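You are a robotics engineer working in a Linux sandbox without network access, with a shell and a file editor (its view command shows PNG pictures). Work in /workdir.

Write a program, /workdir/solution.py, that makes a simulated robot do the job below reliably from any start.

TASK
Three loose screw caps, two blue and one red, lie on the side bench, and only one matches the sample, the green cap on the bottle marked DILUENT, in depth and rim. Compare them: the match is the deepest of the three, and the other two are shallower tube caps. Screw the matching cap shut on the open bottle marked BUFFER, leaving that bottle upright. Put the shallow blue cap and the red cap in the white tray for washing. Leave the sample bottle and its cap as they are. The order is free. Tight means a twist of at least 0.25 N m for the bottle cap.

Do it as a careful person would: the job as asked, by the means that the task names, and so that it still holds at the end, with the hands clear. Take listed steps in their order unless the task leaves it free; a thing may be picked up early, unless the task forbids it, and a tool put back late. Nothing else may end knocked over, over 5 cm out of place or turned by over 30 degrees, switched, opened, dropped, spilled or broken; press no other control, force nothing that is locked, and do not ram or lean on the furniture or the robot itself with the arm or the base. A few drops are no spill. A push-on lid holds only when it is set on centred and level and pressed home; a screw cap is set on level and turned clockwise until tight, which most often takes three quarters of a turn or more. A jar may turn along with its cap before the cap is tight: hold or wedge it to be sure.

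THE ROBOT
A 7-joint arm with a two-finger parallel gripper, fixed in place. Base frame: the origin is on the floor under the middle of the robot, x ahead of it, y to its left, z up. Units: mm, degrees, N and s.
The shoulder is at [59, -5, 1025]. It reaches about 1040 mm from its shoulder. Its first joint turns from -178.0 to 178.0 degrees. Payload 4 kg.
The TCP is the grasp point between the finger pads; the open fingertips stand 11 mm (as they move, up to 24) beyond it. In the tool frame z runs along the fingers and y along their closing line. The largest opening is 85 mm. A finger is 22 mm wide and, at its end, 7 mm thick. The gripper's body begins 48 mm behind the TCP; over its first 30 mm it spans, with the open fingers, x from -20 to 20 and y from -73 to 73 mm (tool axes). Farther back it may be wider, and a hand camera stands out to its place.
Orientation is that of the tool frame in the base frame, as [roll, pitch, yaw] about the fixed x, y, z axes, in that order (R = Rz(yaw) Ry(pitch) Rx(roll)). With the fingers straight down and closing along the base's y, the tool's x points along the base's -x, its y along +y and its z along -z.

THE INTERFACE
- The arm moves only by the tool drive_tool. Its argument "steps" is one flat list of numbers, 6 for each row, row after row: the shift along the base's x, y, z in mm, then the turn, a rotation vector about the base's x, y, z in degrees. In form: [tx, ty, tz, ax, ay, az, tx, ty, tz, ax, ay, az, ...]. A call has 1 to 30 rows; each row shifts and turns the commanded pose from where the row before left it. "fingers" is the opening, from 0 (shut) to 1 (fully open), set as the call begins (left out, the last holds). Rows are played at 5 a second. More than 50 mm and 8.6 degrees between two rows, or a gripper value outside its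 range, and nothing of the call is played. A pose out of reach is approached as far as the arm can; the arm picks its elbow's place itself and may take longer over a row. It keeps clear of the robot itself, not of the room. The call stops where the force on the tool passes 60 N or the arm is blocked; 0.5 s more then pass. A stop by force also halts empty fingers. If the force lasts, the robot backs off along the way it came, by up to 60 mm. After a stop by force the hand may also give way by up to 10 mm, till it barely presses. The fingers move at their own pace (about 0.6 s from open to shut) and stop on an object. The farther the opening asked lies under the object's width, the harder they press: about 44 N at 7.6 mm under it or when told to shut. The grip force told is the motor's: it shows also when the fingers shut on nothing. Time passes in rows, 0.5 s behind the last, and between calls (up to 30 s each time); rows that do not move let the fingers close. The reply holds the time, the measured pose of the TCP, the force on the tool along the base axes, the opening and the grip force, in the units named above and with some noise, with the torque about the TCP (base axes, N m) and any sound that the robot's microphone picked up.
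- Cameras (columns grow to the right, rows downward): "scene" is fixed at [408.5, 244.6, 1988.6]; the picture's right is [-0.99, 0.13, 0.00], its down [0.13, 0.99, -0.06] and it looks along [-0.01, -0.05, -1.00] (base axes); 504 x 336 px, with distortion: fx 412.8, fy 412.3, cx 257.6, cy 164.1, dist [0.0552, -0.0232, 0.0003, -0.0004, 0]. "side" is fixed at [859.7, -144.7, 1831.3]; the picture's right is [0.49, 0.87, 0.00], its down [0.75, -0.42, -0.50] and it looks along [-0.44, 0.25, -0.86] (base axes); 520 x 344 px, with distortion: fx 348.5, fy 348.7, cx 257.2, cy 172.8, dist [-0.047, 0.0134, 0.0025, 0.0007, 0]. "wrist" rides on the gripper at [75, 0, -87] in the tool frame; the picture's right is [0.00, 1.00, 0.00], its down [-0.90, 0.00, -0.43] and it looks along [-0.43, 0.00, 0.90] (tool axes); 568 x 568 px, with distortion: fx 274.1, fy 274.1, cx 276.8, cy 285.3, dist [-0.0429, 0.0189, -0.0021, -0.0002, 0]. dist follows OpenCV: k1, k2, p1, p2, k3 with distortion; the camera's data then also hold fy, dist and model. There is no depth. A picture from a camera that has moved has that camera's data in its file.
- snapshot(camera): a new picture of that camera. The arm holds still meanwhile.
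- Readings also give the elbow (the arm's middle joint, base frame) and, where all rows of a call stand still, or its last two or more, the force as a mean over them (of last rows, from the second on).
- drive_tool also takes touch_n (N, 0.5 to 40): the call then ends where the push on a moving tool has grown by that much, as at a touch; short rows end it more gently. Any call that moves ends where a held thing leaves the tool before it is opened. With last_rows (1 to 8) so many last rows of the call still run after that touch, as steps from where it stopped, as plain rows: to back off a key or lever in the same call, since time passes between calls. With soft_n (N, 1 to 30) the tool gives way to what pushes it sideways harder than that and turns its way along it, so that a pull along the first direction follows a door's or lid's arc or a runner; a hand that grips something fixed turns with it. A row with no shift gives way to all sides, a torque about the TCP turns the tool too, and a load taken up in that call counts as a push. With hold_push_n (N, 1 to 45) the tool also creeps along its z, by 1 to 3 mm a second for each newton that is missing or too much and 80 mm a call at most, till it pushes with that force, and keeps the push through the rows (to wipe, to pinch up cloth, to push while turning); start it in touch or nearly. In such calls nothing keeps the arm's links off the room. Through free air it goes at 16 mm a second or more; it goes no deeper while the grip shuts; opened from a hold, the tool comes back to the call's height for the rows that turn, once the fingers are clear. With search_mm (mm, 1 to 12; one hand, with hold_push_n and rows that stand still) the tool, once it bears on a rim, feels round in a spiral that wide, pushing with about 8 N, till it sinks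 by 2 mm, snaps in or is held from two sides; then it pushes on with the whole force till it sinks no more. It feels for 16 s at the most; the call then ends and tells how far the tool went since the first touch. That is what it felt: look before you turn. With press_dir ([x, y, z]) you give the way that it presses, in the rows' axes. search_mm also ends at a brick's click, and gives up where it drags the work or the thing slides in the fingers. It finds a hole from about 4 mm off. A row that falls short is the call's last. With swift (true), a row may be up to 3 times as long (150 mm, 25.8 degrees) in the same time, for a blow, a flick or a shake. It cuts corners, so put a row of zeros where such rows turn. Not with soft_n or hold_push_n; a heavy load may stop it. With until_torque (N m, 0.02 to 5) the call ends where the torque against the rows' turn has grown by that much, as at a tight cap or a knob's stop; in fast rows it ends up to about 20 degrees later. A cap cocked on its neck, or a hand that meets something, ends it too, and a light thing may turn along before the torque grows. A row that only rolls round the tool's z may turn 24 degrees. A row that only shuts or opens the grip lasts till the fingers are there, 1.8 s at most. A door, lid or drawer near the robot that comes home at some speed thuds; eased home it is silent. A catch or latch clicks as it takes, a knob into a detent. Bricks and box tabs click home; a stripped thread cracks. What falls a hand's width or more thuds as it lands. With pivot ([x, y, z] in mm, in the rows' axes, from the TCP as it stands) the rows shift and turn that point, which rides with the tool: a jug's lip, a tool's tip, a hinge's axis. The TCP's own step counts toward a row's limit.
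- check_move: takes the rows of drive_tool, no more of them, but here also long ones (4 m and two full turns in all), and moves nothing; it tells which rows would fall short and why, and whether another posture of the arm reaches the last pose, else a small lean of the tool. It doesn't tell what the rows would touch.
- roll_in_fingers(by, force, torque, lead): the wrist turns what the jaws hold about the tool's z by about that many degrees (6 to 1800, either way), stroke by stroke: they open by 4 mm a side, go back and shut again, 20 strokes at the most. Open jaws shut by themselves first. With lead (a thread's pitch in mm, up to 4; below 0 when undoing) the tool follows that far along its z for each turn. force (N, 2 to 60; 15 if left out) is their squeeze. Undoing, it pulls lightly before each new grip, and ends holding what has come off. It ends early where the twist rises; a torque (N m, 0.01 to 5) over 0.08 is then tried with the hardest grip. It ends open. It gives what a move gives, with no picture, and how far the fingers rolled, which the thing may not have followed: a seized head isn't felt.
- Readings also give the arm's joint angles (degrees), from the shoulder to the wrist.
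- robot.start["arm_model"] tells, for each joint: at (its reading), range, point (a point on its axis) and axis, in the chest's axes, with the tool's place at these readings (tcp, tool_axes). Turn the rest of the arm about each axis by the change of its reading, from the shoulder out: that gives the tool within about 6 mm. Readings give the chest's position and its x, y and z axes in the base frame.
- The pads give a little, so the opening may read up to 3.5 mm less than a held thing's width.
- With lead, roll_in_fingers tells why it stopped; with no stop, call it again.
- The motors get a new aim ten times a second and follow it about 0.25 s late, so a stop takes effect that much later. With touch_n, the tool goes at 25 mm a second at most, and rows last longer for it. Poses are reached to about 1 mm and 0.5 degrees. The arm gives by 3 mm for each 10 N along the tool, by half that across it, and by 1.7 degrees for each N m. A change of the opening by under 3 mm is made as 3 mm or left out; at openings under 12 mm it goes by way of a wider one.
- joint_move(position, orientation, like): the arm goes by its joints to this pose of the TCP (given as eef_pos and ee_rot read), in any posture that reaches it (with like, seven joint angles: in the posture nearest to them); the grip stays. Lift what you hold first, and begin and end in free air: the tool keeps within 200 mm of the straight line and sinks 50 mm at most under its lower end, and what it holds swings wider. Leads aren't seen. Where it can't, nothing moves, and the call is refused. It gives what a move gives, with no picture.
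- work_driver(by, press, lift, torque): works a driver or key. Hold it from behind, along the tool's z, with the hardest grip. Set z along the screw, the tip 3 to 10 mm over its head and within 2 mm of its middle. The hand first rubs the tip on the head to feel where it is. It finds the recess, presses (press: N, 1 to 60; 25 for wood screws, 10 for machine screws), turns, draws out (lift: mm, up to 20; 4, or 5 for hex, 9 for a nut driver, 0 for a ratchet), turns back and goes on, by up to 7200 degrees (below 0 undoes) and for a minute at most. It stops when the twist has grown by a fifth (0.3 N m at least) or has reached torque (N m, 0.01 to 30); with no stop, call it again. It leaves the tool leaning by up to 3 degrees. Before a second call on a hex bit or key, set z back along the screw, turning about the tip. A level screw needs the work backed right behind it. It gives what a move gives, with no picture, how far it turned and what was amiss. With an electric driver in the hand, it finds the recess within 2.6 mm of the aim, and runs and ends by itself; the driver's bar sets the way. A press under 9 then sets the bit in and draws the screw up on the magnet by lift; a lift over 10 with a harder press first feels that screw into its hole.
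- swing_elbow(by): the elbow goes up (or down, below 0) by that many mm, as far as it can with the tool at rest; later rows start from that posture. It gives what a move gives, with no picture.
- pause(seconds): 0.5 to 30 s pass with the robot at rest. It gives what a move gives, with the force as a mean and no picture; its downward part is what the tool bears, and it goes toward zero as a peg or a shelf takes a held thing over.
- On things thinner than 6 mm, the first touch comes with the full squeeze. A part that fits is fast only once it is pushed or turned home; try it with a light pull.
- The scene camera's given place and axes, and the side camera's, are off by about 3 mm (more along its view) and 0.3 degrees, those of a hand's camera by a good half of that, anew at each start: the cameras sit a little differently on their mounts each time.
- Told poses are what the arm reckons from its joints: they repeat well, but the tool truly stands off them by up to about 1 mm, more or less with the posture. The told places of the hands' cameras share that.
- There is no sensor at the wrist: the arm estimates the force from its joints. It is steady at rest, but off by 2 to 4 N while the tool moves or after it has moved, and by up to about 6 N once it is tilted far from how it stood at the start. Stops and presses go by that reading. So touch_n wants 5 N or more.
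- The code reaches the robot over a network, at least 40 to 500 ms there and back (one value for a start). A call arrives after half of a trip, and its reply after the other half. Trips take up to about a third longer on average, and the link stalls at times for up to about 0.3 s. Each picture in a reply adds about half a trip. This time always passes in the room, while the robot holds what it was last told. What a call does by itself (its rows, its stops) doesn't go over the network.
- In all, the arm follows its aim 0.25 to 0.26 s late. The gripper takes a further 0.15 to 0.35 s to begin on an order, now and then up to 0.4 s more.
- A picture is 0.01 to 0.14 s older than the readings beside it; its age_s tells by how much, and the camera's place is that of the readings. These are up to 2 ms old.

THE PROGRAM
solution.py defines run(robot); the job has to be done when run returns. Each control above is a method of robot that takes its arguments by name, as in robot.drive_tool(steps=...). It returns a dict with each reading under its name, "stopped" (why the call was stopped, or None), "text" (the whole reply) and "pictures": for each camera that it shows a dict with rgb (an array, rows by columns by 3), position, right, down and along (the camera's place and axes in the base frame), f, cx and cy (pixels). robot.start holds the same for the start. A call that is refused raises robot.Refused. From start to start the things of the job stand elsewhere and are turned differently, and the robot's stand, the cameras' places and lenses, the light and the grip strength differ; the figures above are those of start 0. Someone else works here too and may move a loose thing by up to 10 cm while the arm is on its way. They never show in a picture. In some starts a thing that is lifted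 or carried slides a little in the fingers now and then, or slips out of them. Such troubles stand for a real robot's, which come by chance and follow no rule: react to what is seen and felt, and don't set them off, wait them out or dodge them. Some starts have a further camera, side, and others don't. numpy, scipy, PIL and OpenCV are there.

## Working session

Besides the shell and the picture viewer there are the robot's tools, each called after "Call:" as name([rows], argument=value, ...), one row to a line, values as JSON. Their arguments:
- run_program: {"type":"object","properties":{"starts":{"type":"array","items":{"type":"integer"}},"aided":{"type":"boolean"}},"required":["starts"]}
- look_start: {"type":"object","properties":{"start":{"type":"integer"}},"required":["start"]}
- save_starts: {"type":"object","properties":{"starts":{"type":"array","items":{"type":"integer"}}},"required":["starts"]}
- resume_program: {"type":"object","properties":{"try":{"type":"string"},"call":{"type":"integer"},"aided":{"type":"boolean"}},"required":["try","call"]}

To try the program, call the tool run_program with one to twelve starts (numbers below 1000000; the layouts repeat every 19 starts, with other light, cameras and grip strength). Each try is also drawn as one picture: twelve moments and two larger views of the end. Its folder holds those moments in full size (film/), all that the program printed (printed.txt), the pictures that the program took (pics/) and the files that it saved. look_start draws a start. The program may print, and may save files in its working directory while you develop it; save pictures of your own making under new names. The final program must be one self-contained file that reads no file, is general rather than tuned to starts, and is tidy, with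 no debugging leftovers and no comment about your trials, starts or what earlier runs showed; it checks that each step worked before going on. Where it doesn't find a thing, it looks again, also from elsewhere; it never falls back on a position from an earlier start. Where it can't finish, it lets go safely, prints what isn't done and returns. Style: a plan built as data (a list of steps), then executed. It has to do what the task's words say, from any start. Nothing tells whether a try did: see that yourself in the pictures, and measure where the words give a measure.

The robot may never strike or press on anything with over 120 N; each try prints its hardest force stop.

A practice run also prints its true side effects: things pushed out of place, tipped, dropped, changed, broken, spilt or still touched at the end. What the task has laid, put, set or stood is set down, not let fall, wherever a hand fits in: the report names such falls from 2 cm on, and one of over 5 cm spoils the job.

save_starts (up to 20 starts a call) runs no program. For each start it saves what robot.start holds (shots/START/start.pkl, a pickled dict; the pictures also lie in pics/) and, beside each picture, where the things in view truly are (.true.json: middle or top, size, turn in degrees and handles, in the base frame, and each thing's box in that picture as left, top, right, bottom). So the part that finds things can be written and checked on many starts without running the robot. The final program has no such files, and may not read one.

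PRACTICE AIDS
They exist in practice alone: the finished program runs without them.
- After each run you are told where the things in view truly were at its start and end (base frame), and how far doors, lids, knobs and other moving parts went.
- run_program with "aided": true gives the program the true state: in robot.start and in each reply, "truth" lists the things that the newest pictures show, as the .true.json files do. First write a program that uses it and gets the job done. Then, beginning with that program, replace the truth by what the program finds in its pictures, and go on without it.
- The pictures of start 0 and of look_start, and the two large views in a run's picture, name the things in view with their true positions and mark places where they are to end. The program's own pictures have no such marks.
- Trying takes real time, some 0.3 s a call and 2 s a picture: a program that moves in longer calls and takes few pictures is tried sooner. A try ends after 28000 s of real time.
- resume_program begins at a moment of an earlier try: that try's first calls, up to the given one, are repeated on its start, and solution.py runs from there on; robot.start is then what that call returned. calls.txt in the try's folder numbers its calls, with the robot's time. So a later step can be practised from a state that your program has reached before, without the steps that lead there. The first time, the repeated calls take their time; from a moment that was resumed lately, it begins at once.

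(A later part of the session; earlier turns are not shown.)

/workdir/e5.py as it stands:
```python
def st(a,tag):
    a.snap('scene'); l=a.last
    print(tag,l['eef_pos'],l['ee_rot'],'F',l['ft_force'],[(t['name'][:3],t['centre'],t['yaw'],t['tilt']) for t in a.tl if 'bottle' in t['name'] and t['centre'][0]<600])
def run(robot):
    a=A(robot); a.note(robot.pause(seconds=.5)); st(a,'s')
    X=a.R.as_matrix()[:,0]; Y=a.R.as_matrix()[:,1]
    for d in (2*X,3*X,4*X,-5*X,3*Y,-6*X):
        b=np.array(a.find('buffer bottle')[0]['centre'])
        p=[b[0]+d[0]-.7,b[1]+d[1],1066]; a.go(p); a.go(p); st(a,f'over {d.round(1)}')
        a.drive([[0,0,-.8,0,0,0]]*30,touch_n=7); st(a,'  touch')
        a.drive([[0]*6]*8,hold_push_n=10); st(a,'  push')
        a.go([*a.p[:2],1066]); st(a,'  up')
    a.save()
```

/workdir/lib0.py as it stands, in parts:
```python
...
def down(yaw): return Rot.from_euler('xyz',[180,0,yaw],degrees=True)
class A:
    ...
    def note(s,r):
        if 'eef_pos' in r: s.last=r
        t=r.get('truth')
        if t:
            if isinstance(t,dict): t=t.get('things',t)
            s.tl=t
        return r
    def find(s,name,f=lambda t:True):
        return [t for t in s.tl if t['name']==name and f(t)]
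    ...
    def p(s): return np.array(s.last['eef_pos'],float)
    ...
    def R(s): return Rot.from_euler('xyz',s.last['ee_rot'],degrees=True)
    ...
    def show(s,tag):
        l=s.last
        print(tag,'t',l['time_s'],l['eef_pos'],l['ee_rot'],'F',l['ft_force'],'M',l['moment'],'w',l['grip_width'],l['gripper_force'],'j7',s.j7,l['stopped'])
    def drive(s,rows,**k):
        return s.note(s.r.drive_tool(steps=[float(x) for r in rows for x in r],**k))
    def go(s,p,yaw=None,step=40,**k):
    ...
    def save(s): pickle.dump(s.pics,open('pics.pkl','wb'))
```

Call:
resume_program(try="runs/003_start0", call=39, aided=true)

```text
start 0: the program ran to its end; ended at 124 s after 56 calls; force stops 0; side effects: buffer/cap is still touched; picture: runs/009_start0/film.png
truly, at the start (base frame, mm): buffer bottle middle [428.0, 267.0, 966.0], turned -29.0 degrees; tall tube cap middle [629.0, 78.0, 906.0], turned -135.0 degrees; reagent reservoir middle [298.0, 442.0, 921.0], turned -30.0 degrees; tall tube cap middle [629.0, 191.0, 906.0], turned -135.0 degrees; diluent bottle middle [729.0, -43.0, 966.0], turned -31.0 degrees; bottle cap middle [729.0, -43.0, 1028.0], turned -31.0 degrees; bottle cap middle [516.0, 219.0, 908.0], turned -135.0 degrees
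truly, at the end (base frame, mm): buffer bottle middle [419.0, 270.0, 977.0], turned -29.0 degrees; tall tube cap middle [629.0, 78.0, 906.0], turned -135.0 degrees; reagent reservoir middle [298.0, 442.0, 921.0], turned -30.0 degrees; tall tube cap middle [629.0, 191.0, 906.0], turned -135.0 degrees; diluent bottle middle [729.0, -43.0, 966.0], turned -31.0 degrees; bottle cap middle [420.0, 270.0, 1042.0], turned -135.0 degrees; stirrer plate heat dial middle [586.0, 324.0, 950.0], turned to 270.0 degrees (shut 270.0, open 0.0); stirrer plate stir dial middle [649.0, 261.0, 950.0], turned to 0.0 degrees (shut 0.0, open 180.0); tall tube middle [463.0, 513.0, 959.0], turned -135.0 degrees; tall tube stand middle [424.0, 552.0, 925.0], turned -135.0 degrees; tall tube middle [385.0, 591.0, 959.0], turned -135.0 degrees; stirrer plate middle [717.0, 392.0, 950.0], turned -45.0 degrees; sponge middle [191.0, 545.0, 916.0]; conical flask middle [573.0, 615.0, 972.0], turned -45.0 degrees; bottle cap middle [729.0, -43.0, 1028.0], turned -31.0 degrees
truly, parts that move: stirrer plate heat dial turns from 270 (shut) to 0 (open) degrees: 270 at the start, 270 to 270 on the way, 270 at the end; stirrer plate stir dial turns from 0 (shut) to 180 (open) degrees: 0 at the start, 0 to 0 on the way, 0 at the end
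uf', [429.0, 260.0, 982.0], -29.0, 1), ('bot', [430.0, 260.0, 1047.0], -135.0, 1)]
  touch [428.7, 260.3, 1049.7] [179.8, 0.2, -59.9] F [-0.4, -0.5, -1.1] [('buf', [429.0, 261.0, 967.0], -29.0, 1), ('bot', [429.0, 261.0, 1032.0], -135.0, 1)]
  push [428.9, 260.7, 1049.6] [179.9, 0.2, -59.9] F [-2.1, -0.4, 8.8] [('buf', [429.0, 261.0, 967.0], -29.0, 1), ('bot', [429.0, 261.0, 1032.0], -135.0, 0)]
  up [429.6, 260.0, 1059.8] [179.9, -0.1, -59.9] F [0.4, -1.3, -3.6] [('buf', [430.0, 261.0, 977.0], -29.0, 0), ('bot', [430.0, 261.0, 1042.0], -135.0, 0)]
over [-2.5  4.3 -0. ] [427.4, 264.1, 1065.5] [180.0, -0.1, -59.9] F [0.9, -1.0, -1.7] [('buf', [427.0, 265.0, 982.0], -29.0, 0), ('bot', [428.0, 265.0, 1047.0], -135.0, 0)]
  touch [427.2, 265.2, 1049.9] [180.0, -0.1, -59.9] F [-0.3, -0.7, -1.1] [('buf', [427.0, 266.0, 967.0], -29.0, 0), ('bot', [427.0, 266.0, 1032.0], -135.0, 0)]
  push [427.1, 265.1, 1049.8] [-179.8, -0.1, -59.9] F [-2.1, -1.7, 8.2] [('buf', [427.0, 266.0, 967.0], -29.0, 0), ('bot', [427.0, 266.0, 1031.0], -135.0, 0)]
  up [426.9, 264.7, 1060.3] [180.0, -0.1, -59.9] F [-1.4, -1.3, -1.7] [('buf', [427.0, 265.0, 977.0], -29.0, 0), ('bot', [427.0, 265.0, 1042.0], -135.0, 0)]
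over [-2.6 -1.5 -0. ] [423.0, 263.7, 1065.6] [180.0, -0.1, -59.9] F [0.2, -0.8, -2.4] [('buf', [423.0, 264.0, 983.0], -29.0, 0), ('bot', [424.0, 264.0, 1048.0], -135.0, 0)]
  touch [423.9, 264.2, 1049.7] [180.0, -0.1, -59.9] F [0.7, -1.0, -1.4] [('buf', [424.0, 265.0, 967.0], -29.0, 0), ('bot', [424.0, 265.0, 1032.0], -135.0, 0)]
  push [423.9, 264.3, 1049.6] [-179.8, -0.1, -59.9] F [-0.6, -2.0, 8.7] [('buf', [424.0, 265.0, 967.0], -29.0, 0), ('bot', [424.0, 265.0, 1031.0], -135.0, 0)]
  up [423.2, 263.7, 1060.4] [179.8, 0.1, -59.9] F [-0.3, 0.2, -2.3] [('buf', [423.0, 264.0, 978.0], -29.0, 0), ('bot', [424.0, 264.0, 1043.0], -135.0, 1)]
over [-3.   5.2 -0. ] [419.4, 269.9, 1066.7] [-179.8, -0.1, -59.9] F [0.5, 0.0, -1.1] [('buf', [420.0, 270.0, 983.0], -29.0, 0), ('bot', [420.0, 270.0, 1049.0], -135.0, 0)]
  touch [419.7, 269.7, 1049.8] [-179.8, -0.1, -59.9] F [-0.2, -0.5, -0.8] [('buf', [420.0, 270.0, 967.0], -29.0, 0), ('bot', [420.0, 270.0, 1032.0], -135.0, 0)]
  push [420.0, 269.9, 1049.7] [-179.7, -0.1, -59.9] F [-0.8, -1.8, 8.9] [('buf', [421.0, 271.0, 966.0], -29.0, 0), ('bot', [421.0, 271.0, 1031.0], -135.0, 0)]
  up [418.9, 269.9, 1060.7] [179.6, -0.2, -59.9] F [-0.3, -0.9, -2.0] [('buf', [419.0, 270.0, 977.0], -29.0, 1), ('bot', [419.0, 270.0, 1042.0], -135.0, 1)]
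```

```bash
cd /workdir; cat $(ls -d runs/* | tail -1)/printed.txt | cut -c1-220
```

```text
['stopped', 'text', 'taken', 'truth', 'pictures'] taken
s [428.6, 266.9, 1070.6] [-179.9, 0.0, -59.9] F [0.1, -0.8, 0.3] [('buf', [428.0, 267.0, 966.0], -29.0, 0), ('bot', [429.0, 268.0, 1052.0], -135.0, 0)]
over [ 1.  -1.7  0. ] [428.6, 266.0, 1066.9] [-179.9, 0.0, -59.9] F [-0.5, -0.8, -0.6] [('buf', [428.0, 267.0, 966.0], -29.0, 0), ('bot', [429.0, 267.0, 1049.0], -135.0, 0)]
  touch [427.8, 265.5, 1049.8] [-180.0, 0.0, -59.9] F [-0.3, 0.0, 0.5] [('buf', [428.0, 266.0, 967.0], -29.0, 0), ('bot', [428.0, 266.0, 1032.0], -135.0, 0)]
  push [428.0, 265.6, 1049.8] [-179.9, 0.0, -59.9] F [-2.6, -1.4, 10.9] [('buf', [428.0, 266.0, 967.0], -29.0, 0), ('bot', [428.0, 266.0, 1032.0], -135.0, 0)]
  up [427.9, 265.5, 1058.9] [-180.0, 0.0, -59.9] F [0.3, 0.1, -2.1] [('buf', [428.0, 266.0, 976.0], -29.0, 0), ('bot', [428.0, 266.0, 1041.0], -135.0, 0)]
over [ 1.5 -2.6  0. ] [428.1, 263.4, 1065.7] [-180.0, 0.0, -59.9] F [0.0, 0.1, -1.8] [('buf', [428.0, 264.0, 983.0], -29.0, 0), ('bot', [428.0, 264.0, 1048.0], -135.0, 0)]
  touch [428.3, 263.1, 1049.7] [-180.0, 0.0, -59.9] F [0.2, -1.1, -1.0] [('buf', [428.0, 264.0, 967.0], -29.0, 0), ('bot', [429.0, 264.0, 1032.0], -135.0, 0)]
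  push [428.1, 263.3, 1049.6] [-179.8, -0.1, -59.9] F [-1.3, -2.4, 9.3] [('buf', [428.0, 264.0, 967.0], -29.0, 0), ('bot', [428.0, 264.0, 1032.0], -135.0, 0)]
  up [428.1, 263.4, 1059.9] [179.8, 0.2, -59.9] F [0.4, -0.6, -1.9] [('buf', [428.0, 264.0, 977.0], -29.0, 1), ('bot', [428.0, 264.0, 1042.0], -135.0, 1)]
over [ 2.  -3.5  0. ] [429.6, 259.8, 1065.2] [179.8, 0.2, -59.9] F [-0.7, -0.8, -2.8] [('buf', [429.0, 260.0, 982.0], -29.0, 1), ('bot', [430.0, 260.0, 1047.0], -135.0, 1)]
  touch [428.7, 260.3, 1049.7] [179.8, 0.2, -59.9] F [-0.4, -0.5, -1.1] [('buf', [429.0, 261.0, 967.0], -29.0, 1), ('bot', [429.0, 261.0, 1032.0], -135.0, 1)]
  push [428.9, 260.7, 1049.6] [179.9, 0.2, -59.9] F [-2.1, -0.4, 8.8] [('buf', [429.0, 261.0, 967.0], -29.0, 1), ('bot', [429.0, 261.0, 1032.0], -135.0, 0)]
  up [429.6, 260.0, 1059.8] [179.9, -0.1, -59.9] F [0.4, -1.3, -3.6] [('buf', [430.0, 261.0, 977.0], -29.0, 0), ('bot', [430.0, 261.0, 1042.0], -135.0, 0)]
over [-2.5  4.3 -0. ] [427.4, 264.1, 1065.5] [180.0, -0.1, -59.9] F [0.9, -1.0, -1.7] [('buf', [427.0, 265.0, 982.0], -29.0, 0), ('bot', [428.0, 265.0, 1047.0], -135.0, 0)]
  touch [427.2, 265.2, 1049.9] [180.0, -0.1, -59.9] F [-0.3, -0.7, -1.1] [('buf', [427.0, 266.0, 967.0], -29.0, 0), ('bot', [427.0, 266.0, 1032.0], -135.0, 0)]
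  push [427.1, 265.1, 1049.8] [-179.8, -0.1, -59.9] F [-2.1, -1.7, 8.2] [('buf', [427.0, 266.0, 967.0], -29.0, 0), ('bot', [427.0, 266.0, 1031.0], -135.0, 0)]
  up [426.9, 264.7, 1060.3] [180.0, -0.1, -59.9] F [-1.4, -1.3, -1.7] [('buf', [427.0, 265.0, 977.0], -29.0, 0), ('bot', [427.0, 265.0, 1042.0], -135.0, 0)]
over [-2.6 -1.5 -0. ] [423.0, 263.7, 1065.6] [180.0, -0.1, -59.9] F [0.2, -0.8, -2.4] [('buf', [423.0, 264.0, 983.0], -29.0, 0), ('bot', [424.0, 264.0, 1048.0], -135.0, 0)]
  touch [423.9, 264.2, 1049.7] [180.0, -0.1, -59.9] F [0.7, -1.0, -1.4] [('buf', [424.0, 265.0, 967.0], -29.0, 0), ('bot', [424.0, 265.0, 1032.0], -135.0, 0)]
  push [423.9, 264.3, 1049.6] [-179.8, -0.1, -59.9] F [-0.6, -2.0, 8.7] [('buf', [424.0, 265.0, 967.0], -29.0, 0), ('bot', [424.0, 265.0, 1031.0], -135.0, 0)]
  up [423.2, 263.7, 1060.4] [179.8, 0.1, -59.9] F [-0.3, 0.2, -2.3] [('buf', [423.0, 264.0, 978.0], -29.0, 0), ('bot', [424.0, 264.0, 1043.0], -135.0, 1)]
over [-3.   5.2 -0. ] [419.4, 269.9, 1066.7] [-179.8, -0.1, -59.9] F [0.5, 0.0, -1.1] [('buf', [420.0, 270.0, 983.0], -29.0, 0), ('bot', [420.0, 270.0, 1049.0], -135.0, 0)]
  touch [419.7, 269.7, 1049.8] [-179.8, -0.1, -59.9] F [-0.2, -0.5, -0.8] [('buf', [420.0, 270.0, 967.0], -29.0, 0), ('bot', [420.0, 270.0, 1032.0], -135.0, 0)]
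  push [420.0, 269.9, 1049.7] [-179.7, -0.1, -59.9] F [-0.8, -1.8, 8.9] [('buf', [421.0, 271.0, 966.0], -29.0, 0), ('bot', [421.0, 271.0, 1031.0], -135.0, 0)]
  up [418.9, 269.9, 1060.7] [179.6, -0.2, -59.9] F [-0.3, -0.9, -2.0] [('buf', [419.0, 270.0, 977.0], -29.0, 1), ('bot', [419.0, 270.0, 1042.0], -135.0, 1)]
```

```bash
cd /workdir; python3 - <<'E'
s=open('e5.py').read()
s=s.replace("(2*X,3*X,4*X,-5*X,3*Y,-6*X)","(8*X,6*X,5*X,4*X,3*X,2*X)").replace("        a.go([*a.p[:2],1066])","        if a.p[2]<1053: break\n        a.go([*a.p[:2],1075])").replace("p=[b[0]+d[0]-.7,b[1]+d[1],1066]","p=[b[0]+d[0]-.7,b[1]+d[1]-.5,1066]")
open('e5.py','w').write(s)
E
cat lib0.py e5.py > solution.py
```

```text
(no output)
```

Call:
resume_program(try="runs/003_start0", call=39, aided=true)

```text
start 0: the program ran to its end; ended at 113 s after 54 calls; force stops 0; side effects: buffer/cap is still touched; picture: runs/010_start0/film.png
truly, at the start (base frame, mm): buffer bottle middle [428.0, 267.0, 966.0], turned -29.0 degrees; tall tube cap middle [629.0, 78.0, 906.0], turned -135.0 degrees; reagent reservoir middle [298.0, 442.0, 921.0], turned -30.0 degrees; tall tube cap middle [629.0, 191.0, 906.0], turned -135.0 degrees; diluent bottle middle [729.0, -43.0, 966.0], turned -31.0 degrees; bottle cap middle [729.0, -43.0, 1028.0], turned -31.0 degrees; bottle cap middle [516.0, 219.0, 908.0], turned -135.0 degrees
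truly, at the end (base frame, mm): buffer bottle middle [429.0, 268.0, 967.0], turned -29.0 degrees; tall tube cap middle [629.0, 78.0, 906.0], turned -135.0 degrees; reagent reservoir middle [298.0, 442.0, 921.0], turned -30.0 degrees; tall tube cap middle [629.0, 191.0, 906.0], turned -135.0 degrees; diluent bottle middle [729.0, -43.0, 966.0], turned -31.0 degrees; bottle cap middle [429.0, 268.0, 1031.0], turned -135.0 degrees; stirrer plate heat dial middle [586.0, 324.0, 950.0], turned to 270.0 degrees (shut 270.0, open 0.0); stirrer plate stir dial middle [649.0, 261.0, 950.0], turned to 0.0 degrees (shut 0.0, open 180.0); tall tube middle [463.0, 513.0, 959.0], turned -135.0 degrees; tall tube stand middle [424.0, 552.0, 925.0], turned -135.0 degrees; stirrer plate middle [717.0, 392.0, 950.0], turned -45.0 degrees; tall tube middle [385.0, 591.0, 959.0], turned -135.0 degrees; sponge middle [191.0, 545.0, 916.0]; conical flask middle [573.0, 615.0, 972.0], turned -45.0 degrees; bottle cap middle [729.0, -43.0, 1028.0], turned -31.0 degrees
truly, parts that move: stirrer plate heat dial turns from 270 (shut) to 0 (open) degrees: 270 at the start, 270 to 270 on the way, 270 at the end; stirrer plate stir dial turns from 0 (shut) to 180 (open) degrees: 0 at the start, 0 to 0 on the way, 0 at the end
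9.0, 267.0, 966.0], -29.0, 0), ('bot', [431.0, 262.0, 1053.0], -135.0, 1)]
over [ 2.5 -4.3  0. ] [430.4, 261.6, 1065.4] [179.9, 0.2, -59.9] F [0.2, -1.0, 0.9] [('buf', [429.0, 267.0, 966.0], -29.0, 0), ('bot', [431.0, 262.0, 1047.0], -135.0, 1)]
  touch [430.3, 262.1, 1059.1] [179.9, 0.2, -59.9] F [-1.0, -1.1, 0.9] [('buf', [429.0, 268.0, 966.0], -29.0, 0), ('bot', [431.0, 263.0, 1041.0], -135.0, 1)]
  push [430.7, 262.6, 1058.9] [-179.8, 0.4, -59.9] F [-1.8, -2.1, 10.4] [('buf', [429.0, 268.0, 967.0], -29.0, 0), ('bot', [431.0, 263.0, 1041.0], -135.0, 1)]
  up [430.0, 261.9, 1069.5] [179.8, -0.2, -59.8] F [-0.1, -0.3, 0.3] [('buf', [429.0, 268.0, 966.0], -29.0, 0), ('bot', [430.0, 262.0, 1051.0], -135.0, 0)]
over [ 2.  -3.5  0. ] [430.2, 263.9, 1066.1] [-179.9, 0.2, -59.8] F [-0.6, -1.0, 1.1] [('buf', [429.0, 268.0, 966.0], -29.0, 0), ('bot', [431.0, 265.0, 1048.0], -135.0, 0)]
  touch [430.1, 264.1, 1059.0] [-179.9, 0.2, -59.8] F [0.5, -0.5, 1.7] [('buf', [429.0, 268.0, 967.0], -29.0, 0), ('bot', [431.0, 265.0, 1041.0], -135.0, 0)]
  push [430.3, 264.4, 1058.9] [-179.7, 0.3, -59.8] F [-0.1, -1.2, 9.8] [('buf', [429.0, 268.0, 967.0], -29.0, 0), ('bot', [431.0, 265.0, 1041.0], -135.0, 1)]
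  up [430.0, 264.0, 1069.4] [-180.0, -0.1, -59.8] F [1.5, -0.6, 1.1] [('buf', [429.0, 268.0, 966.0], -29.0, 0), ('bot', [431.0, 265.0, 1051.0], -135.0, 0)]
over [ 1.5 -2.6  0. ] [429.5, 264.6, 1066.3] [-179.9, -0.1, -59.8] F [-0.4, -0.6, 0.6] [('buf', [429.0, 268.0, 966.0], -29.0, 0), ('bot', [430.0, 265.0, 1048.0], -135.0, 0)]
  touch [429.5, 264.9, 1059.2] [-180.0, -0.1, -59.8] F [0.8, -1.4, 1.3] [('buf', [429.0, 268.0, 966.0], -29.0, 0), ('bot', [430.0, 266.0, 1041.0], -135.0, 0)]
  push [429.6, 264.9, 1059.0] [-179.7, 0.2, -59.8] F [0.2, -1.6, 9.9] [('buf', [429.0, 268.0, 966.0], -29.0, 0), ('bot', [430.0, 266.0, 1041.0], -135.0, 0)]
  up [429.6, 264.3, 1070.1] [179.3, -0.3, -59.8] F [0.0, -0.9, 0.2] [('buf', [429.0, 268.0, 966.0], -29.0, 0), ('bot', [430.0, 265.0, 1052.0], -135.0, 1)]
over [ 1.  -1.7  0. ] [429.5, 265.7, 1066.1] [-179.7, 0.2, -59.8] F [-0.3, -0.4, 0.5] [('buf', [429.0, 268.0, 966.0], -29.0, 0), ('bot', [430.0, 266.0, 1048.0], -135.0, 0)]
  touch [428.4, 266.7, 1050.0] [-179.7, 0.0, -59.8] F [-0.8, -0.8, 1.6] [('buf', [429.0, 268.0, 967.0], -29.0, 0), ('bot', [429.0, 267.0, 1032.0], -135.0, 0)]
  push [428.4, 267.0, 1049.9] [-179.7, 0.0, -59.8] F [-1.4, -0.8, 10.0] [('buf', [429.0, 268.0, 967.0], -29.0, 0), ('bot', [429.0, 268.0, 1031.0], -135.0, 0)]
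```

```bash
cd /workdir; head -12 $(ls -d runs/* | tail -1)/printed.txt | cut -c1-220
```

```text
['stopped', 'text', 'taken', 'truth', 'pictures'] taken
s [428.6, 266.9, 1070.6] [-179.9, 0.0, -59.9] F [0.1, -0.8, 0.3] [('buf', [428.0, 267.0, 966.0], -29.0, 0), ('bot', [429.0, 268.0, 1052.0], -135.0, 0)]
over [ 4.  -6.9  0. ] [430.5, 258.9, 1065.2] [-180.0, 0.0, -59.9] F [0.1, -0.9, -0.4] [('buf', [428.0, 267.0, 966.0], -29.0, 0), ('bot', [431.0, 260.0, 1047.0], -135.0, 0)]
  touch [431.1, 259.2, 1059.3] [-179.9, 0.0, -59.9] F [-1.0, -0.3, 1.2] [('buf', [428.0, 267.0, 966.0], -29.0, 0), ('bot', [432.0, 260.0, 1041.0], -135.0, 0)]
  push [431.3, 259.5, 1059.1] [-179.7, 0.1, -59.9] F [-1.9, -1.1, 9.8] [('buf', [429.0, 268.0, 967.0], -29.0, 0), ('bot', [432.0, 260.0, 1041.0], -135.0, 0)]
  up [430.8, 259.4, 1069.8] [-179.9, 0.0, -59.9] F [0.2, -0.8, -1.0] [('buf', [429.0, 267.0, 966.0], -29.0, 0), ('bot', [431.0, 260.0, 1052.0], -135.0, 0)]
over [ 3.  -5.2  0. ] [431.5, 261.3, 1066.0] [-179.9, 0.0, -59.9] F [0.2, -0.5, 0.3] [('buf', [429.0, 267.0, 966.0], -29.0, 0), ('bot', [432.0, 262.0, 1048.0], -135.0, 0)]
  touch [431.5, 261.1, 1058.9] [-179.9, 0.0, -59.9] F [-0.4, -0.9, 1.9] [('buf', [429.0, 267.0, 966.0], -29.0, 0), ('bot', [432.0, 262.0, 1041.0], -135.0, 0)]
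  push [431.6, 261.4, 1058.7] [-179.7, 0.1, -59.9] F [-1.0, -2.0, 10.6] [('buf', [429.0, 268.0, 966.0], -29.0, 0), ('bot', [432.0, 262.0, 1041.0], -135.0, 0)]
  up [431.0, 261.4, 1070.9] [179.6, 0.0, -59.9] F [0.9, -0.5, 0.5] [('buf', [429.0, 267.0, 966.0], -29.0, 0), ('bot', [431.0, 262.0, 1053.0], -135.0, 1)]
over [ 2.5 -4.3  0. ] [430.4, 261.6, 1065.4] [179.9, 0.2, -59.9] F [0.2, -1.0, 0.9] [('buf', [429.0, 267.0, 966.0], -29.0, 0), ('bot', [431.0, 262.0, 1047.0], -135.0, 1)]
  touch [430.3, 262.1, 1059.1] [179.9, 0.2, -59.9] F [-1.0, -1.1, 0.9] [('buf', [429.0, 268.0, 966.0], -29.0, 0), ('bot', [431.0, 263.0, 1041.0], -135.0, 1)]
```

```bash
cd /workdir; cat > e6.py <<'E'
KIND={(35,35,16):'cap',(36,36,12):'tube',(128,86,42):'tray'}
def upd(a,W):
    for t in a.tl:
        if 'size' not in t: continue
        c=np.array(t['centre'])
        if t['name']=='bottle cap':
            if 'dilu' in W and np.linalg.norm(c[:2]-W['dilu']['centre'][:2])<5: continue
            if c[2]==1028 and 'dilu' not in W: continue
            k='cap'
        elif t['name']=='tall tube cap':
            ks=[k for k in ('t0','t1') if k in W]
            k=min(ks,key=lambda k:np.linalg.norm(c-W[k]['centre'])) if ks else 't0'
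            if len(ks)==1 and np.linalg.norm(c-W[k]['centre'])>20: k='t1'
        else: k={'buffer bottle':'buff','diluent bottle':'dilu','reagent reservoir':'tray'}.get(t['name'])
        if not k: continue
        if k in W and k!=W.get('held') and np.linalg.norm(c-W[k]['centre'])>3: print('   MOVED',k,W[k]['centre'],'->',t['centre'],t['yaw'],t['tilt'],'t',a.last['time_s'])
        W[k]=t
def run(robot):
    a=A(robot); W={}; upd(a,W)
    def snap(tag,cam='wrist'):
        a.snap(cam,tag); upd(a,W)
    def held(k):
        t=W[k]; d=a.R.inv().apply(np.array(t['centre'])-a.p); print('   held',k,d.round(1),'tilt',t['tilt'],'w',a.last['grip_width'],a.last['gripper_force'],a.last['stopped'])
    P=lambda k:np.array(W[k]['centre'][:2])
    az=lambda p:math.degrees(math.atan2(p[1],p[0]-59))
    a.go([*a.p[:2],1290])
    for i,t in enumerate(range(-15,76,15)):
        r=(400,520)[i%2]; a.go([59+r*math.cos(math.radians(t)),r*math.sin(math.radians(t)),1290],t); snap('survey')
    def yawfor(k):
        best=None; rel=P('t0')+P('t1')
        red=max((P('t0'),P('t1')),key=lambda p:p[1]) if 'plate' not in W else None
        if 'plate' not in W: W['plate']={'centre':[*(red+[21,70]),0]}
        obs=[(P('buff'),35),(P('dilu'),35)]+[(P('plate')+s*np.array([-.707,.707])+[8,8],15) for s in range(-55,146,20)]
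        for y in range(-150,151,10):
            y=y+az(P(k)); x=np.array([math.cos(math.radians(y)),math.sin(math.radians(y))]); n=np.array([-x[1],x[0]])
            pts=[P(k)+u*x+v*n for u,v in ((95,0),(60,0),(-50,0),(15,66),(-15,66),(15,-66),(-15,-66))]
            c=min(min(np.linalg.norm(q-o)-r for q in pts for o,r in obs),35)-abs(y-az(P(k)))*.01
            if best is None or c>best[0]: best=(c,y)
        return best[1]
    for k in ('cap','t0','t1'):
        for dy in (-90,90):
            a.go([*P(k),1075],az(P(k))+dy); snap('cap_'+k)
    for dy in (120,0,-120):
        a.go([*P('buff'),1100],az(P('buff'))+dy); snap('ring')
    def pick(k):
        for tr in range(3):
            a.go([*a.p[:2],1080]); a.go([*P(k),1080],yawfor(k),fingers=1); p=P(k); snap('above_'+k)
            if np.linalg.norm(p-P(k))>3: continue
            a.go([*P(k),975],fingers=52/85); snap('pre_'+k)
            if np.linalg.norm(p-P(k))>3: continue
            a.go([*P(k),935]); a.go([*P(k),926.5]); a.drive([[0]*6],fingers=0); W['held']=k; snap('grip'); held(k)
            a.go([*P(k),1080]); snap('lift'); held(k); return
    for k in ('t0','t1','cap'):
        pick(k)
        if k!='cap':
            y=W['tray']['yaw']; y=min((y,y+180,y-180),key=lambda v:abs(v-az(P('tray')))); s=(-24,24)[k=='t1']
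            off=lambda:P('tray')+s*np.array([math.cos(math.radians(W['tray']['yaw'])),math.sin(math.radians(W['tray']['yaw']))])
            a.go([*off(),1080],y); snap('tray'); held(k)
            if a.last['grip_width']<20: print('LOST'); snap('lost','scene'); a.show('x'); print(W[k]); a.drive([[0]*6],fingers=1); snap('lost'); W['held']=None; continue
            a.go([*off(),985]); snap('traylow'); held(k); a.go([*off(),940]); a.drive([[0,0,-1,0,0,0]]*25,touch_n=6); a.show('trayset')
            a.drive([[0]*6],fingers=44/85); a.go([*a.p[:2],1080]); snap('trayafter'); W['held']=None; print('   ',W[k]['centre'],W['tray']['centre'])
        else:
            a.go([*P('buff'),1085],az(P('buff'))+160); snap('hover'); held(k)
            if a.last['grip_width']<20: print('LOST'); snap('lost','scene'); a.show('x'); print(W[k]); a.drive([[0]*6],fingers=1); snap('lost'); continue
            for i in range(2): a.go([*(P('buff')+a.p[:2]-P('cap')),1072]); snap('hover2'); held(k)
            a.drive([[0,0,-1,0,0,0]]*30,touch_n=6); a.show('set'); snap('set')
            if a.p[2]<1054:
                a.drive([[0,0,0,0,0,-7.5]]*26,hold_push_n=10); a.show('run')
                for i in range(6):
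                    a.drive([[0]*6]*(5 if i==0 else 0)+[[0,0,0,0,0,-4]]*5,hold_push_n=45); snap('tight','scene'); l=a.last
                    print('   ',l['eef_pos'],l['ee_rot'],l['moment'][2],l['ft_force'][2],a.j7,W['buff']['yaw'],W['cap']['yaw'],(W['cap']['yaw']-W['buff']['yaw'])%360,W['cap']['centre'])
                a.note(robot.pause(seconds=4)); a.show('rest')
            a.drive([[0]*6],fingers=1); a.show('open'); a.go([*a.p[:2],1120]); snap('done')
    a.save()
E
sed -i '/if not s.pics: print/d' lib0.py; cat lib0.py e6.py > solution.py
```

```text
(no output)
```

Call:
run_program(starts=[1,3], aided=true)

```text
start 1: the program ran to its end; ended at 163 s after 110 calls; force stops 0; side effects: none; picture: runs/011_start1/film.png
truly, at the start (base frame, mm): buffer bottle middle [385.0, 332.0, 966.0], turned 111.0 degrees; tall tube cap middle [559.0, 148.0, 906.0], turned -135.0 degrees; reagent reservoir middle [275.0, 507.0, 921.0], turned 62.0 degrees; tall tube cap middle [559.0, 262.0, 906.0], turned -135.0 degrees; diluent bottle middle [665.0, 119.0, 966.0], turned 33.0 degrees; bottle cap middle [445.0, 290.0, 908.0], turned -135.0 degrees; bottle cap middle [665.0, 119.0, 1028.0], turned 33.0 degrees; stirrer plate stir dial middle [579.0, 331.0, 950.0], turned to 0.0 degrees (shut 0.0, open 180.0); stirrer plate heat dial middle [515.0, 395.0, 950.0], turned to 270.0 degrees (shut 270.0, open 0.0)
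truly, at the end (base frame, mm): buffer bottle middle [378.0, 337.0, 966.0], turned 16.0 degrees; tall tube cap middle [283.0, 529.0, 910.0], turned 160.0 degrees; reagent reservoir middle [273.0, 508.0, 921.0], turned 63.0 degrees; tall tube cap middle [559.0, 262.0, 906.0], turned -135.0 degrees; diluent bottle middle [665.0, 119.0, 966.0], turned 33.0 degrees; bottle cap middle [378.0, 337.0, 1029.0], turned -133.0 degrees; stirrer plate heat dial middle [515.0, 395.0, 950.0], turned to 270.0 degrees (shut 270.0, open 0.0); stirrer plate stir dial middle [579.0, 331.0, 950.0], turned to 0.0 degrees (shut 0.0, open 180.0); tall tube middle [392.0, 583.0, 959.0], turned -135.0 degrees; stirrer plate middle [647.0, 463.0, 950.0], turned -45.0 degrees; tall tube stand middle [354.0, 622.0, 925.0], turned -135.0 degrees; bottle cap middle [665.0, 119.0, 1028.0], turned 33.0 degrees; tall tube middle [315.0, 661.0, 959.0], turned -135.0 degrees; conical flask middle [502.0, 686.0, 972.0], turned -45.0 degrees; sponge middle [120.0, 615.0, 916.0]
truly, parts that move: stirrer plate stir dial turns from 0 (shut) to 180 (open) degrees: 0 at the start, 0 to 0 on the way, 0 at the end; stirrer plate heat dial turns from 270 (shut) to 0 (open) degrees: 270 at the start, 270 to 270 on the way, 270 at the end; bench cleaner bottle trigger turns from 0 (shut) to 20 (open) degrees: -0 at the start, -0 to -0 on the way, -0 at the end
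63.0 0 t 84.8
    [559.0, 262.0, 906.0] [275.0, 507.0, 921.0]
   held t1 [-0.1 -0.1 16.9] tilt 0 w 36.0 20.8 None
   held t1 [ 0.   0.  16.3] tilt 0 w 36.0 20.7 None
   held t1 [-0.4  0.  16.8] tilt 0 w 36.0 20.9 None
   held t1 [-0.3  0.  17.2] tilt 0 w 36.0 20.7 None
trayset t 102.9 [283.2, 529.5, 926.9] [-179.9, 0.0, 63.2] F [-2.1, 0.9, -0.3] M [-0.21, -0.32, 0.09] w 36.0 20.3 j7 -8.6 stopped in row 19: the force on the tool changed by as much as was asked; the commanded pose now lies on the row's line, as far along as the tool got
    [283.0, 529.0, 910.0] [273.0, 508.0, 921.0]
   held cap [ 0.8 -0.2 18.9] tilt 0 w 34.4 20.8 None
   held cap [ 0.8 -0.2 16.5] tilt 0 w 34.4 20.6 None
   held cap [ 0.7 -0.5 16.6] tilt 0 w 34.4 20.7 None
   held cap [ 1.2 -0.6 17.3] tilt 0 w 34.4 20.9 None
   held cap [ 1.4 -0.2 17.2] tilt 0 w 34.4 20.6 None
set t 136.5 [385.8, 332.6, 1048.1] [-179.7, -0.2, -154.4] F [-1.9, 0.1, 1.7] M [-0.03, -0.17, 0.09] w 34.4 20.4 j7 146.3 stopped in row 27: the force on the tool changed by as much as was asked; the commanded pose now lies on the row's line, as far along as the tool got
run t 142.6 [386.2, 333.2, 1046.2] [-179.5, -0.2, 10.6] F [-1.7, 0.8, 9.5] M [-0.14, -0.24, 0.06] w 34.4 21.0 j7 -33.9 None
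   MOVED buff [385.0, 332.0, 967.0] -> [387.0, 335.0, 966.0] 97.0 0 t 145.3
    [388.7, 334.0, 1020.6] [-178.8, -0.7, -9.1] 0.29 32.5 -52.2 97.0 -52.0 211.0 [387.0, 335.0, 1029.0]
    [388.3, 334.9, 1004.2] [-178.4, -0.1, -28.8] 0.25 31.2 -70.2 78.0 -72.0 210.0 [387.0, 337.0, 1029.0]
    [388.5, 333.5, 999.5] [-178.4, 0.5, -48.8] 0.21 38.3 -88.4 58.0 -91.0 211.0 [388.0, 337.0, 1029.0]
   MOVED buff [388.0, 337.0, 966.0] -> [386.0, 334.0, 968.0] 56.0 6 t 150.3
    [385.0, 331.5, 997.1] [179.8, 0.5, -49.6] 0.0 16.9 -89.0 56.0 -93.0 211.0 [381.0, 330.0, 1031.0]
   MOVED buff [386.0, 334.0, 968.0] -> [394.0, 336.0, 967.0] 36.0 0 t 152.2
    [388.7, 332.3, 989.0] [-179.7, 0.4, -69.3] 0.21 27.0 -106.8 36.0 -113.0 211.0 [394.0, 336.0, 1030.0]
   MOVED buff [394.0, 336.0, 967.0] -> [396.0, 333.0, 967.0] 16.0 0 t 154.0
    [389.3, 331.6, 988.6] [-179.7, 0.7, -88.9] 0.27 44.0 -124.4 16.0 -133.0 211.0 [395.0, 333.0, 1029.0]
rest t 159.0 [389.4, 332.1, 988.6] [-179.5, 1.0, -89.4] F [-4.0, -6.0, 43.6] M [-0.29, 0.31, 0.09] w 76.9 15.1 j7 -124.9 None
open t 161.5 [388.9, 333.2, 999.0] [179.6, 1.2, -89.4] F [-2.9, -0.2, 0.2] M [0.0, -0.42, -0.1] w 85.1 0.8 j7 -124.6 None
   MOVED buff [396.0, 333.0, 967.0] -> [378.0, 337.0, 966.0] 16.0 0 t 163.1

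start 3: the program ran to its end; ended at 179 s after 105 calls; force stops 1, the hardest at 67 N; side effects: none; picture: runs/011_start3/film.png
truly, at the start (base frame, mm): buffer bottle middle [331.0, 236.0, 966.0], turned 114.0 degrees; tall tube cap middle [594.0, 43.0, 906.0], turned -135.0 degrees; reagent reservoir middle [298.0, 445.0, 921.0], turned -41.0 degrees; tall tube cap middle [594.0, 156.0, 906.0], turned -135.0 degrees; diluent bottle middle [533.0, 108.0, 966.0], turned -5.0 degrees; bottle cap middle [533.0, 108.0, 1028.0], turned -5.0 degrees; bottle cap middle [481.0, 184.0, 908.0], turned -135.0 degrees; stirrer plate heat dial middle [550.0, 289.0, 950.0], turned to 270.0 degrees (shut 270.0, open 0.0); stirrer plate stir dial middle [614.0, 225.0, 950.0], turned to 0.0 degrees (shut 0.0, open 180.0); tall tube middle [428.0, 477.0, 959.0], turned -135.0 degrees
truly, at the end (base frame, mm): buffer bottle middle [339.0, 241.0, 966.0], turned -9.0 degrees; tall tube cap middle [283.0, 473.0, 910.0], turned 92.0 degrees; reagent reservoir middle [314.0, 445.0, 921.0], turned -42.0 degrees; tall tube cap middle [594.0, 156.0, 906.0], turned -135.0 degrees; diluent bottle middle [533.0, 108.0, 966.0], turned -5.0 degrees; bottle cap middle [339.0, 241.0, 1029.0], turned 125.0 degrees; bottle cap middle [533.0, 108.0, 1028.0], turned -5.0 degrees; stirrer plate heat dial middle [550.0, 289.0, 950.0], turned to 270.0 degrees (shut 270.0, open 0.0); tall tube middle [428.0, 477.0, 959.0], turned -135.0 degrees; stirrer plate stir dial middle [614.0, 225.0, 950.0], turned to 0.0 degrees (shut 0.0, open 180.0); tall tube stand middle [389.0, 516.0, 925.0], turned -135.0 degrees; tall tube middle [350.0, 555.0, 959.0], turned -135.0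 degrees; sponge middle [155.0, 509.0, 916.0]; stirrer plate middle [682.0, 357.0, 950.0], turned -45.0 degrees; conical flask middle [537.0, 580.0, 972.0], turned -45.0 degrees
truly, parts that move: stirrer plate heat dial turns from 270 (shut) to 0 (open) degrees: 270 at the start, 270 to 270 on the way, 270 at the end; stirrer plate stir dial turns from 0 (shut) to 180 (open) degrees: 0 at the start, 0 to 0 on the way, 0 at the end; lab balance tare button slides from 0 (shut) to 2 (open) mm: -0 at the start, -0 to -0 on the way, -0 at the end
5, 0.24] w 35.8 28.0 j7 50.4 stopped in row 15: the force on the tool changed by as much as was asked; the commanded pose now lies on the row's line, as far along as the tool got
   MOVED t1 [279.0, 461.0, 965.0] -> [278.0, 462.0, 910.0] 90.0 0 t 94.8
    [594.0, 156.0, 906.0] [298.0, 445.0, 921.0]
   MOVED tray [298.0, 445.0, 921.0] -> [312.0, 448.0, 921.0] -42.0 0 t 106.7
   held t1 [ 3.2 11.4 48.4] tilt 0 w 0.0 20.1 None
   MOVED tray [312.0, 448.0, 921.0] -> [314.0, 445.0, 921.0] -42.0 0 t 109.6
   held t1 [  2.   -1.4 160.7] tilt 0 w 0.0 19.5 None
   held t1 [ 65.5  -1.2 170.3] tilt 0 w 0.0 20.1 None
LOST
x t 113.8 [331.5, 429.0, 1080.3] [179.6, 0.0, 137.8] F [-1.6, 0.0, -0.2] M [0.07, -0.21, -0.07] w 0.0 20.1 j7 62.4 None
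{'name': 'tall tube cap', 'centre': [283.0, 473.0, 910.0], 'size': [36.0, 36.0, 12.0], 'yaw': 92.0, 'tilt': 0, 'foot_top_z': [904.0, 916.0]}
   held cap [-0.2 -0.  18.4] tilt 0 w 34.6 27.9 None
   held cap [ 0.4  0.  18.8] tilt 1 w 34.6 27.4 None
   held cap [ 1.   0.6 18.6] tilt 0 w 34.6 27.8 None
   held cap [ 1.  -0.1 18.5] tilt 0 w 34.6 27.8 None
   held cap [ 1.1 -0.4 18.9] tilt 0 w 34.6 27.5 None
set t 148.6 [332.1, 236.0, 1050.1] [179.9, 0.0, -159.2] F [-0.9, -1.2, 1.9] M [0.16, -0.18, 0.03] w 34.6 27.8 j7 145.6 stopped in row 26: the force on the tool changed by as much as was asked; the commanded pose now lies on the row's line, as far along as the tool got
run t 154.9 [332.3, 237.1, 1047.9] [-179.9, -0.4, 6.1] F [-0.2, -0.9, 8.4] M [0.13, -0.21, 0.06] w 34.6 27.9 j7 -39.5 None
   MOVED buff [332.0, 236.0, 967.0] -> [333.0, 240.0, 966.0] 91.0 0 t 157.7
    [334.4, 239.1, 1032.6] [-179.3, -1.2, -13.3] 0.42 45.1 -59.1 91.0 -132.0 137.0 [333.0, 239.0, 1029.0]
    [335.0, 239.7, 1032.2] [-178.9, -0.8, -33.6] 0.31 45.4 -78.7 72.0 -152.0 136.0 [334.0, 241.0, 1029.0]
    [335.0, 239.3, 1031.8] [-178.5, -0.2, -53.8] 0.35 42.3 -98.1 53.0 -172.0 135.0 [335.0, 241.0, 1029.0]
    [335.2, 240.1, 1031.4] [-178.4, 0.5, -73.4] 0.21 43.6 -117.1 33.0 168.0 135.0 [335.0, 241.0, 1029.0]
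    [335.4, 240.0, 1031.2] [-178.4, 1.4, -93.4] 0.24 46.1 -136.4 14.0 148.0 134.0 [336.0, 241.0, 1029.0]
    [336.4, 240.3, 1031.1] [-178.5, 1.8, -113.6] 0.34 44.8 -156.7 -7.0 127.0 134.0 [337.0, 241.0, 1029.0]
rest t 174.1 [336.4, 240.2, 1031.1] [-178.5, 1.9, -114.3] F [-0.5, -1.2, 44.4] M [0.11, -0.39, 0.0] w 35.5 28.0 j7 -157.3 None
open t 176.6 [337.1, 240.6, 1033.0] [-178.9, 1.8, -114.3] F [-0.8, -0.6, 0.2] M [0.05, -0.18, -0.17] w 85.1 0.1 j7 -156.9 None
```

```bash
cd /workdir; grep -n -B1 -A3 "142.6" runs/011_start1/calls.txt; grep -E "^set|^run" runs/011_start3/printed.txt | cut -c1-80; grep "154.9" runs/011_start3/calls.txt
cat > e7.py <<'E'
def st(a,tag):
    a.snap('wrist'); l=a.last; b=a.find('buffer bottle')[0]; c=min(a.find('bottle cap'),key=lambda t:np.linalg.norm(np.array(t['centre'])-b['centre']))
    print(tag,l['eef_pos'],l['ee_rot'],'F',l['ft_force'],'M',l['moment'],'w',l['grip_width'],b['centre'],b['yaw'],b['tilt'],c['centre'][2],'rel',(c['yaw']-b['yaw'])%360,l['stopped'] and l['stopped'][:60])
    return b
def run(robot):
    a=A(robot); a.note(robot.pause(seconds=.5)); st(a,'s')
    for i in range(4):
        a.drive([[0,0,0,0,0,-5]]*5,hold_push_n=10); b=st(a,'light')
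    a.drive([[0]*6],fingers=50/85); a.go([*a.p[:2],1075]); b=st(a,'up')
    p=[*b['centre'][:2],1066]; a.go(p,a.yaw+180,fingers=20/85); a.go(p); st(a,'over')
    a.drive([[0,0,-.8,0,0,0]]*20,touch_n=6); st(a,'touch')
    a.drive([[0]*6]*10,hold_push_n=45); st(a,'push')
    for i in range(2):
        lev=(down(a.yaw)*a.R.inv()).as_rotvec(degrees=True)
        a.drive([[0,0,0,*(lev/2)]]*2+[[0]*6]*2,hold_push_n=45,pivot=[0,0,-23]); st(a,'level')
    for i in range(6):
        a.drive([[0,0,0,0,0,-2]]*5,hold_push_n=45); st(a,'turn')
    a.note(robot.pause(seconds=5)); st(a,'rest')
    a.drive([[0,0,3,0,0,0]]*12); st(a,'off')
    a.save()
E
cat lib0.py e7.py > solution.py
```

```text
93-93 136.7 s snapshot
94:94 142.6 s drive_tool
95-95 145.3 s drive_tool
96-96 145.4 s snapshot
97-97 147.2 s drive_tool
set t 148.6 [332.1, 236.0, 1050.1] [179.9, 0.0, -159.2] F [-0.9, -1.2, 1.9] M [0
run t 154.9 [332.3, 237.1, 1047.9] [-179.9, -0.4, 6.1] F [-0.2, -0.9, 8.4] M [0.
89 154.9 s drive_tool
```

Call:
resume_program(try="runs/011_start1", call=94, aided=true)

```text
start 1: the program ran to its end; ended at 197 s after 40 calls; force stops 0; side effects: none; picture: runs/012_start1/film.png
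truly, at the start (base frame, mm): buffer bottle middle [385.0, 332.0, 966.0], turned 111.0 degrees; tall tube cap middle [559.0, 148.0, 906.0], turned -135.0 degrees; reagent reservoir middle [275.0, 507.0, 921.0], turned 62.0 degrees; tall tube cap middle [559.0, 262.0, 906.0], turned -135.0 degrees; diluent bottle middle [665.0, 119.0, 966.0], turned 33.0 degrees; bottle cap middle [445.0, 290.0, 908.0], turned -135.0 degrees; bottle cap middle [665.0, 119.0, 1028.0], turned 33.0 degrees; stirrer plate stir dial middle [579.0, 331.0, 950.0], turned to 0.0 degrees (shut 0.0, open 180.0); stirrer plate heat dial middle [515.0, 395.0, 950.0], turned to 270.0 degrees (shut 270.0, open 0.0)
truly, at the end (base frame, mm): buffer bottle middle [390.0, 335.0, 966.0], turned 22.0 degrees; tall tube cap middle [283.0, 529.0, 910.0], turned 160.0 degrees; reagent reservoir middle [273.0, 508.0, 921.0], turned 63.0 degrees; tall tube cap middle [559.0, 262.0, 906.0], turned -135.0 degrees; diluent bottle middle [665.0, 119.0, 966.0], turned 33.0 degrees; bottle cap middle [390.0, 335.0, 1029.0], turned 157.0 degrees; stirrer plate heat dial middle [515.0, 395.0, 950.0], turned to 270.0 degrees (shut 270.0, open 0.0); stirrer plate stir dial middle [579.0, 331.0, 950.0], turned to 0.0 degrees (shut 0.0, open 180.0); tall tube middle [392.0, 583.0, 959.0], turned -135.0 degrees; stirrer plate middle [647.0, 463.0, 950.0], turned -45.0 degrees; tall tube stand middle [354.0, 622.0, 925.0], turned -135.0 degrees; bottle cap middle [665.0, 119.0, 1028.0], turned 33.0 degrees; tall tube middle [315.0, 661.0, 959.0], turned -135.0 degrees; conical flask middle [502.0, 686.0, 972.0], turned -45.0 degrees; sponge middle [120.0, 615.0, 916.0]
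truly, parts that move: stirrer plate stir dial turns from 0 (shut) to 180 (open) degrees: 0 at the start, 0 to 0 on the way, 0 at the end; stirrer plate heat dial turns from 270 (shut) to 0 (open) degrees: 270 at the start, 270 to 270 on the way, 270 at the end; bench cleaner bottle trigger turns from 0 (shut) to 20 (open) degrees: -0 at the start, -0 to -0 on the way, -0 at the end
t [387.6, 332.0, 1045.6] [-179.5, -0.3, -64.1] F [-0.7, -1.5, 11.1] M [-0.38, -0.05, 0.04] w 34.4 [389.0, 331.0, 967.0] 86.0 0 1029.0 rel 150.0 None
light [386.8, 332.4, 1045.6] [-179.7, 0.2, -89.3] F [-2.2, 0.4, 8.0] M [-0.3, -0.04, 0.05] w 34.4 [387.0, 331.0, 966.0] 63.0 0 1029.0 rel 148.0 None
up [386.0, 332.3, 1069.4] [179.9, 0.0, -89.4] F [-1.8, 0.3, 0.2] M [-0.1, -0.2, 0.03] w 50.8 [387.0, 331.0, 966.0] 63.0 0 1029.0 rel 148.0 None
over [386.9, 330.7, 1065.6] [-179.8, 0.0, 90.7] F [-2.1, 0.5, 1.0] M [-0.07, -0.32, 0.0] w 19.6 [387.0, 331.0, 966.0] 63.0 0 1029.0 rel 148.0 None
touch [386.9, 330.6, 1060.8] [-179.8, 0.0, 90.7] F [0.0, 0.0, -0.9] M [0.05, 0.01, -0.01] w 19.6 [387.0, 331.0, 966.0] 63.0 0 1029.0 rel 148.0 stopped in row 14: the force on the tool changed by as much 
push [386.0, 331.2, 1059.7] [179.2, -0.5, 90.9] F [-7.5, -4.1, 44.9] M [-0.4, 0.0, -0.08] w 22.9 [388.0, 332.0, 966.0] 63.0 0 1029.0 rel 148.0 None
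level [386.7, 331.5, 1060.0] [179.9, -0.3, 90.7] F [-6.5, -5.7, 46.2] M [-0.11, -0.13, -0.07] w 17.3 [388.0, 332.0, 966.0] 63.0 0 1029.0 rel 148.0 None
level [387.2, 331.9, 1059.7] [-179.9, 0.0, 90.9] F [-4.9, -2.1, 43.3] M [-0.29, 0.1, -0.04] w 23.6 [388.0, 332.0, 966.0] 63.0 0 1029.0 rel 148.0 None
turn [387.1, 332.5, 1059.2] [-179.8, -0.2, 80.9] F [-4.8, -3.2, 44.4] M [-0.17, -0.01, 0.16] w 25.2 [388.0, 333.0, 966.0] 61.0 0 1029.0 rel 141.0 None
turn [386.8, 333.6, 1060.1] [-179.7, -0.6, 71.1] F [-3.9, -1.4, 49.0] M [-0.3, -0.02, 0.12] w 16.4 [388.0, 334.0, 966.0] 56.0 0 1028.0 rel 136.0 None
turn [387.7, 334.3, 1060.1] [-179.5, -0.7, 61.3] F [-5.5, -0.2, 46.3] M [-0.36, -0.21, 0.12] w 17.6 [389.0, 335.0, 966.0] 49.0 0 1028.0 rel 134.0 None
turn [388.7, 334.5, 1057.9] [-178.9, -0.8, 51.3] F [-1.1, 0.1, 44.8] M [-0.28, 0.1, 0.18] w 30.1 [390.0, 335.0, 966.0] 40.0 0 1028.0 rel 134.0 None
turn [389.1, 333.7, 1058.6] [-178.6, -0.9, 41.4] F [-2.4, 1.2, 42.5] M [-0.23, -0.01, 0.19] w 26.8 [390.0, 335.0, 966.0] 31.0 0 1028.0 rel 134.0 None
turn [389.5, 333.2, 1059.9] [-178.3, -0.6, 31.2] F [-3.0, -0.8, 46.2] M [-0.34, -0.29, 0.22] w 16.4 [390.0, 335.0, 966.0] 23.0 0 1028.0 rel 134.0 None
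rest [389.2, 333.6, 1057.7] [-178.4, -0.6, 30.7] F [-2.7, -1.2, 42.7] M [-0.04, -0.14, 0.05] w 29.2 [390.0, 335.0, 966.0] 22.0 0 1028.0 rel 135.0 None
off [387.3, 331.4, 1066.3] [-178.8, 0.7, 30.6] F [-2.1, 0.5, -0.7] M [-0.18, -0.32, -0.01] w 19.6 [390.0, 335.0, 966.0] 22.0 0 1029.0 rel 135.0 stopped in row 12: the held thing left the tool; the command
```

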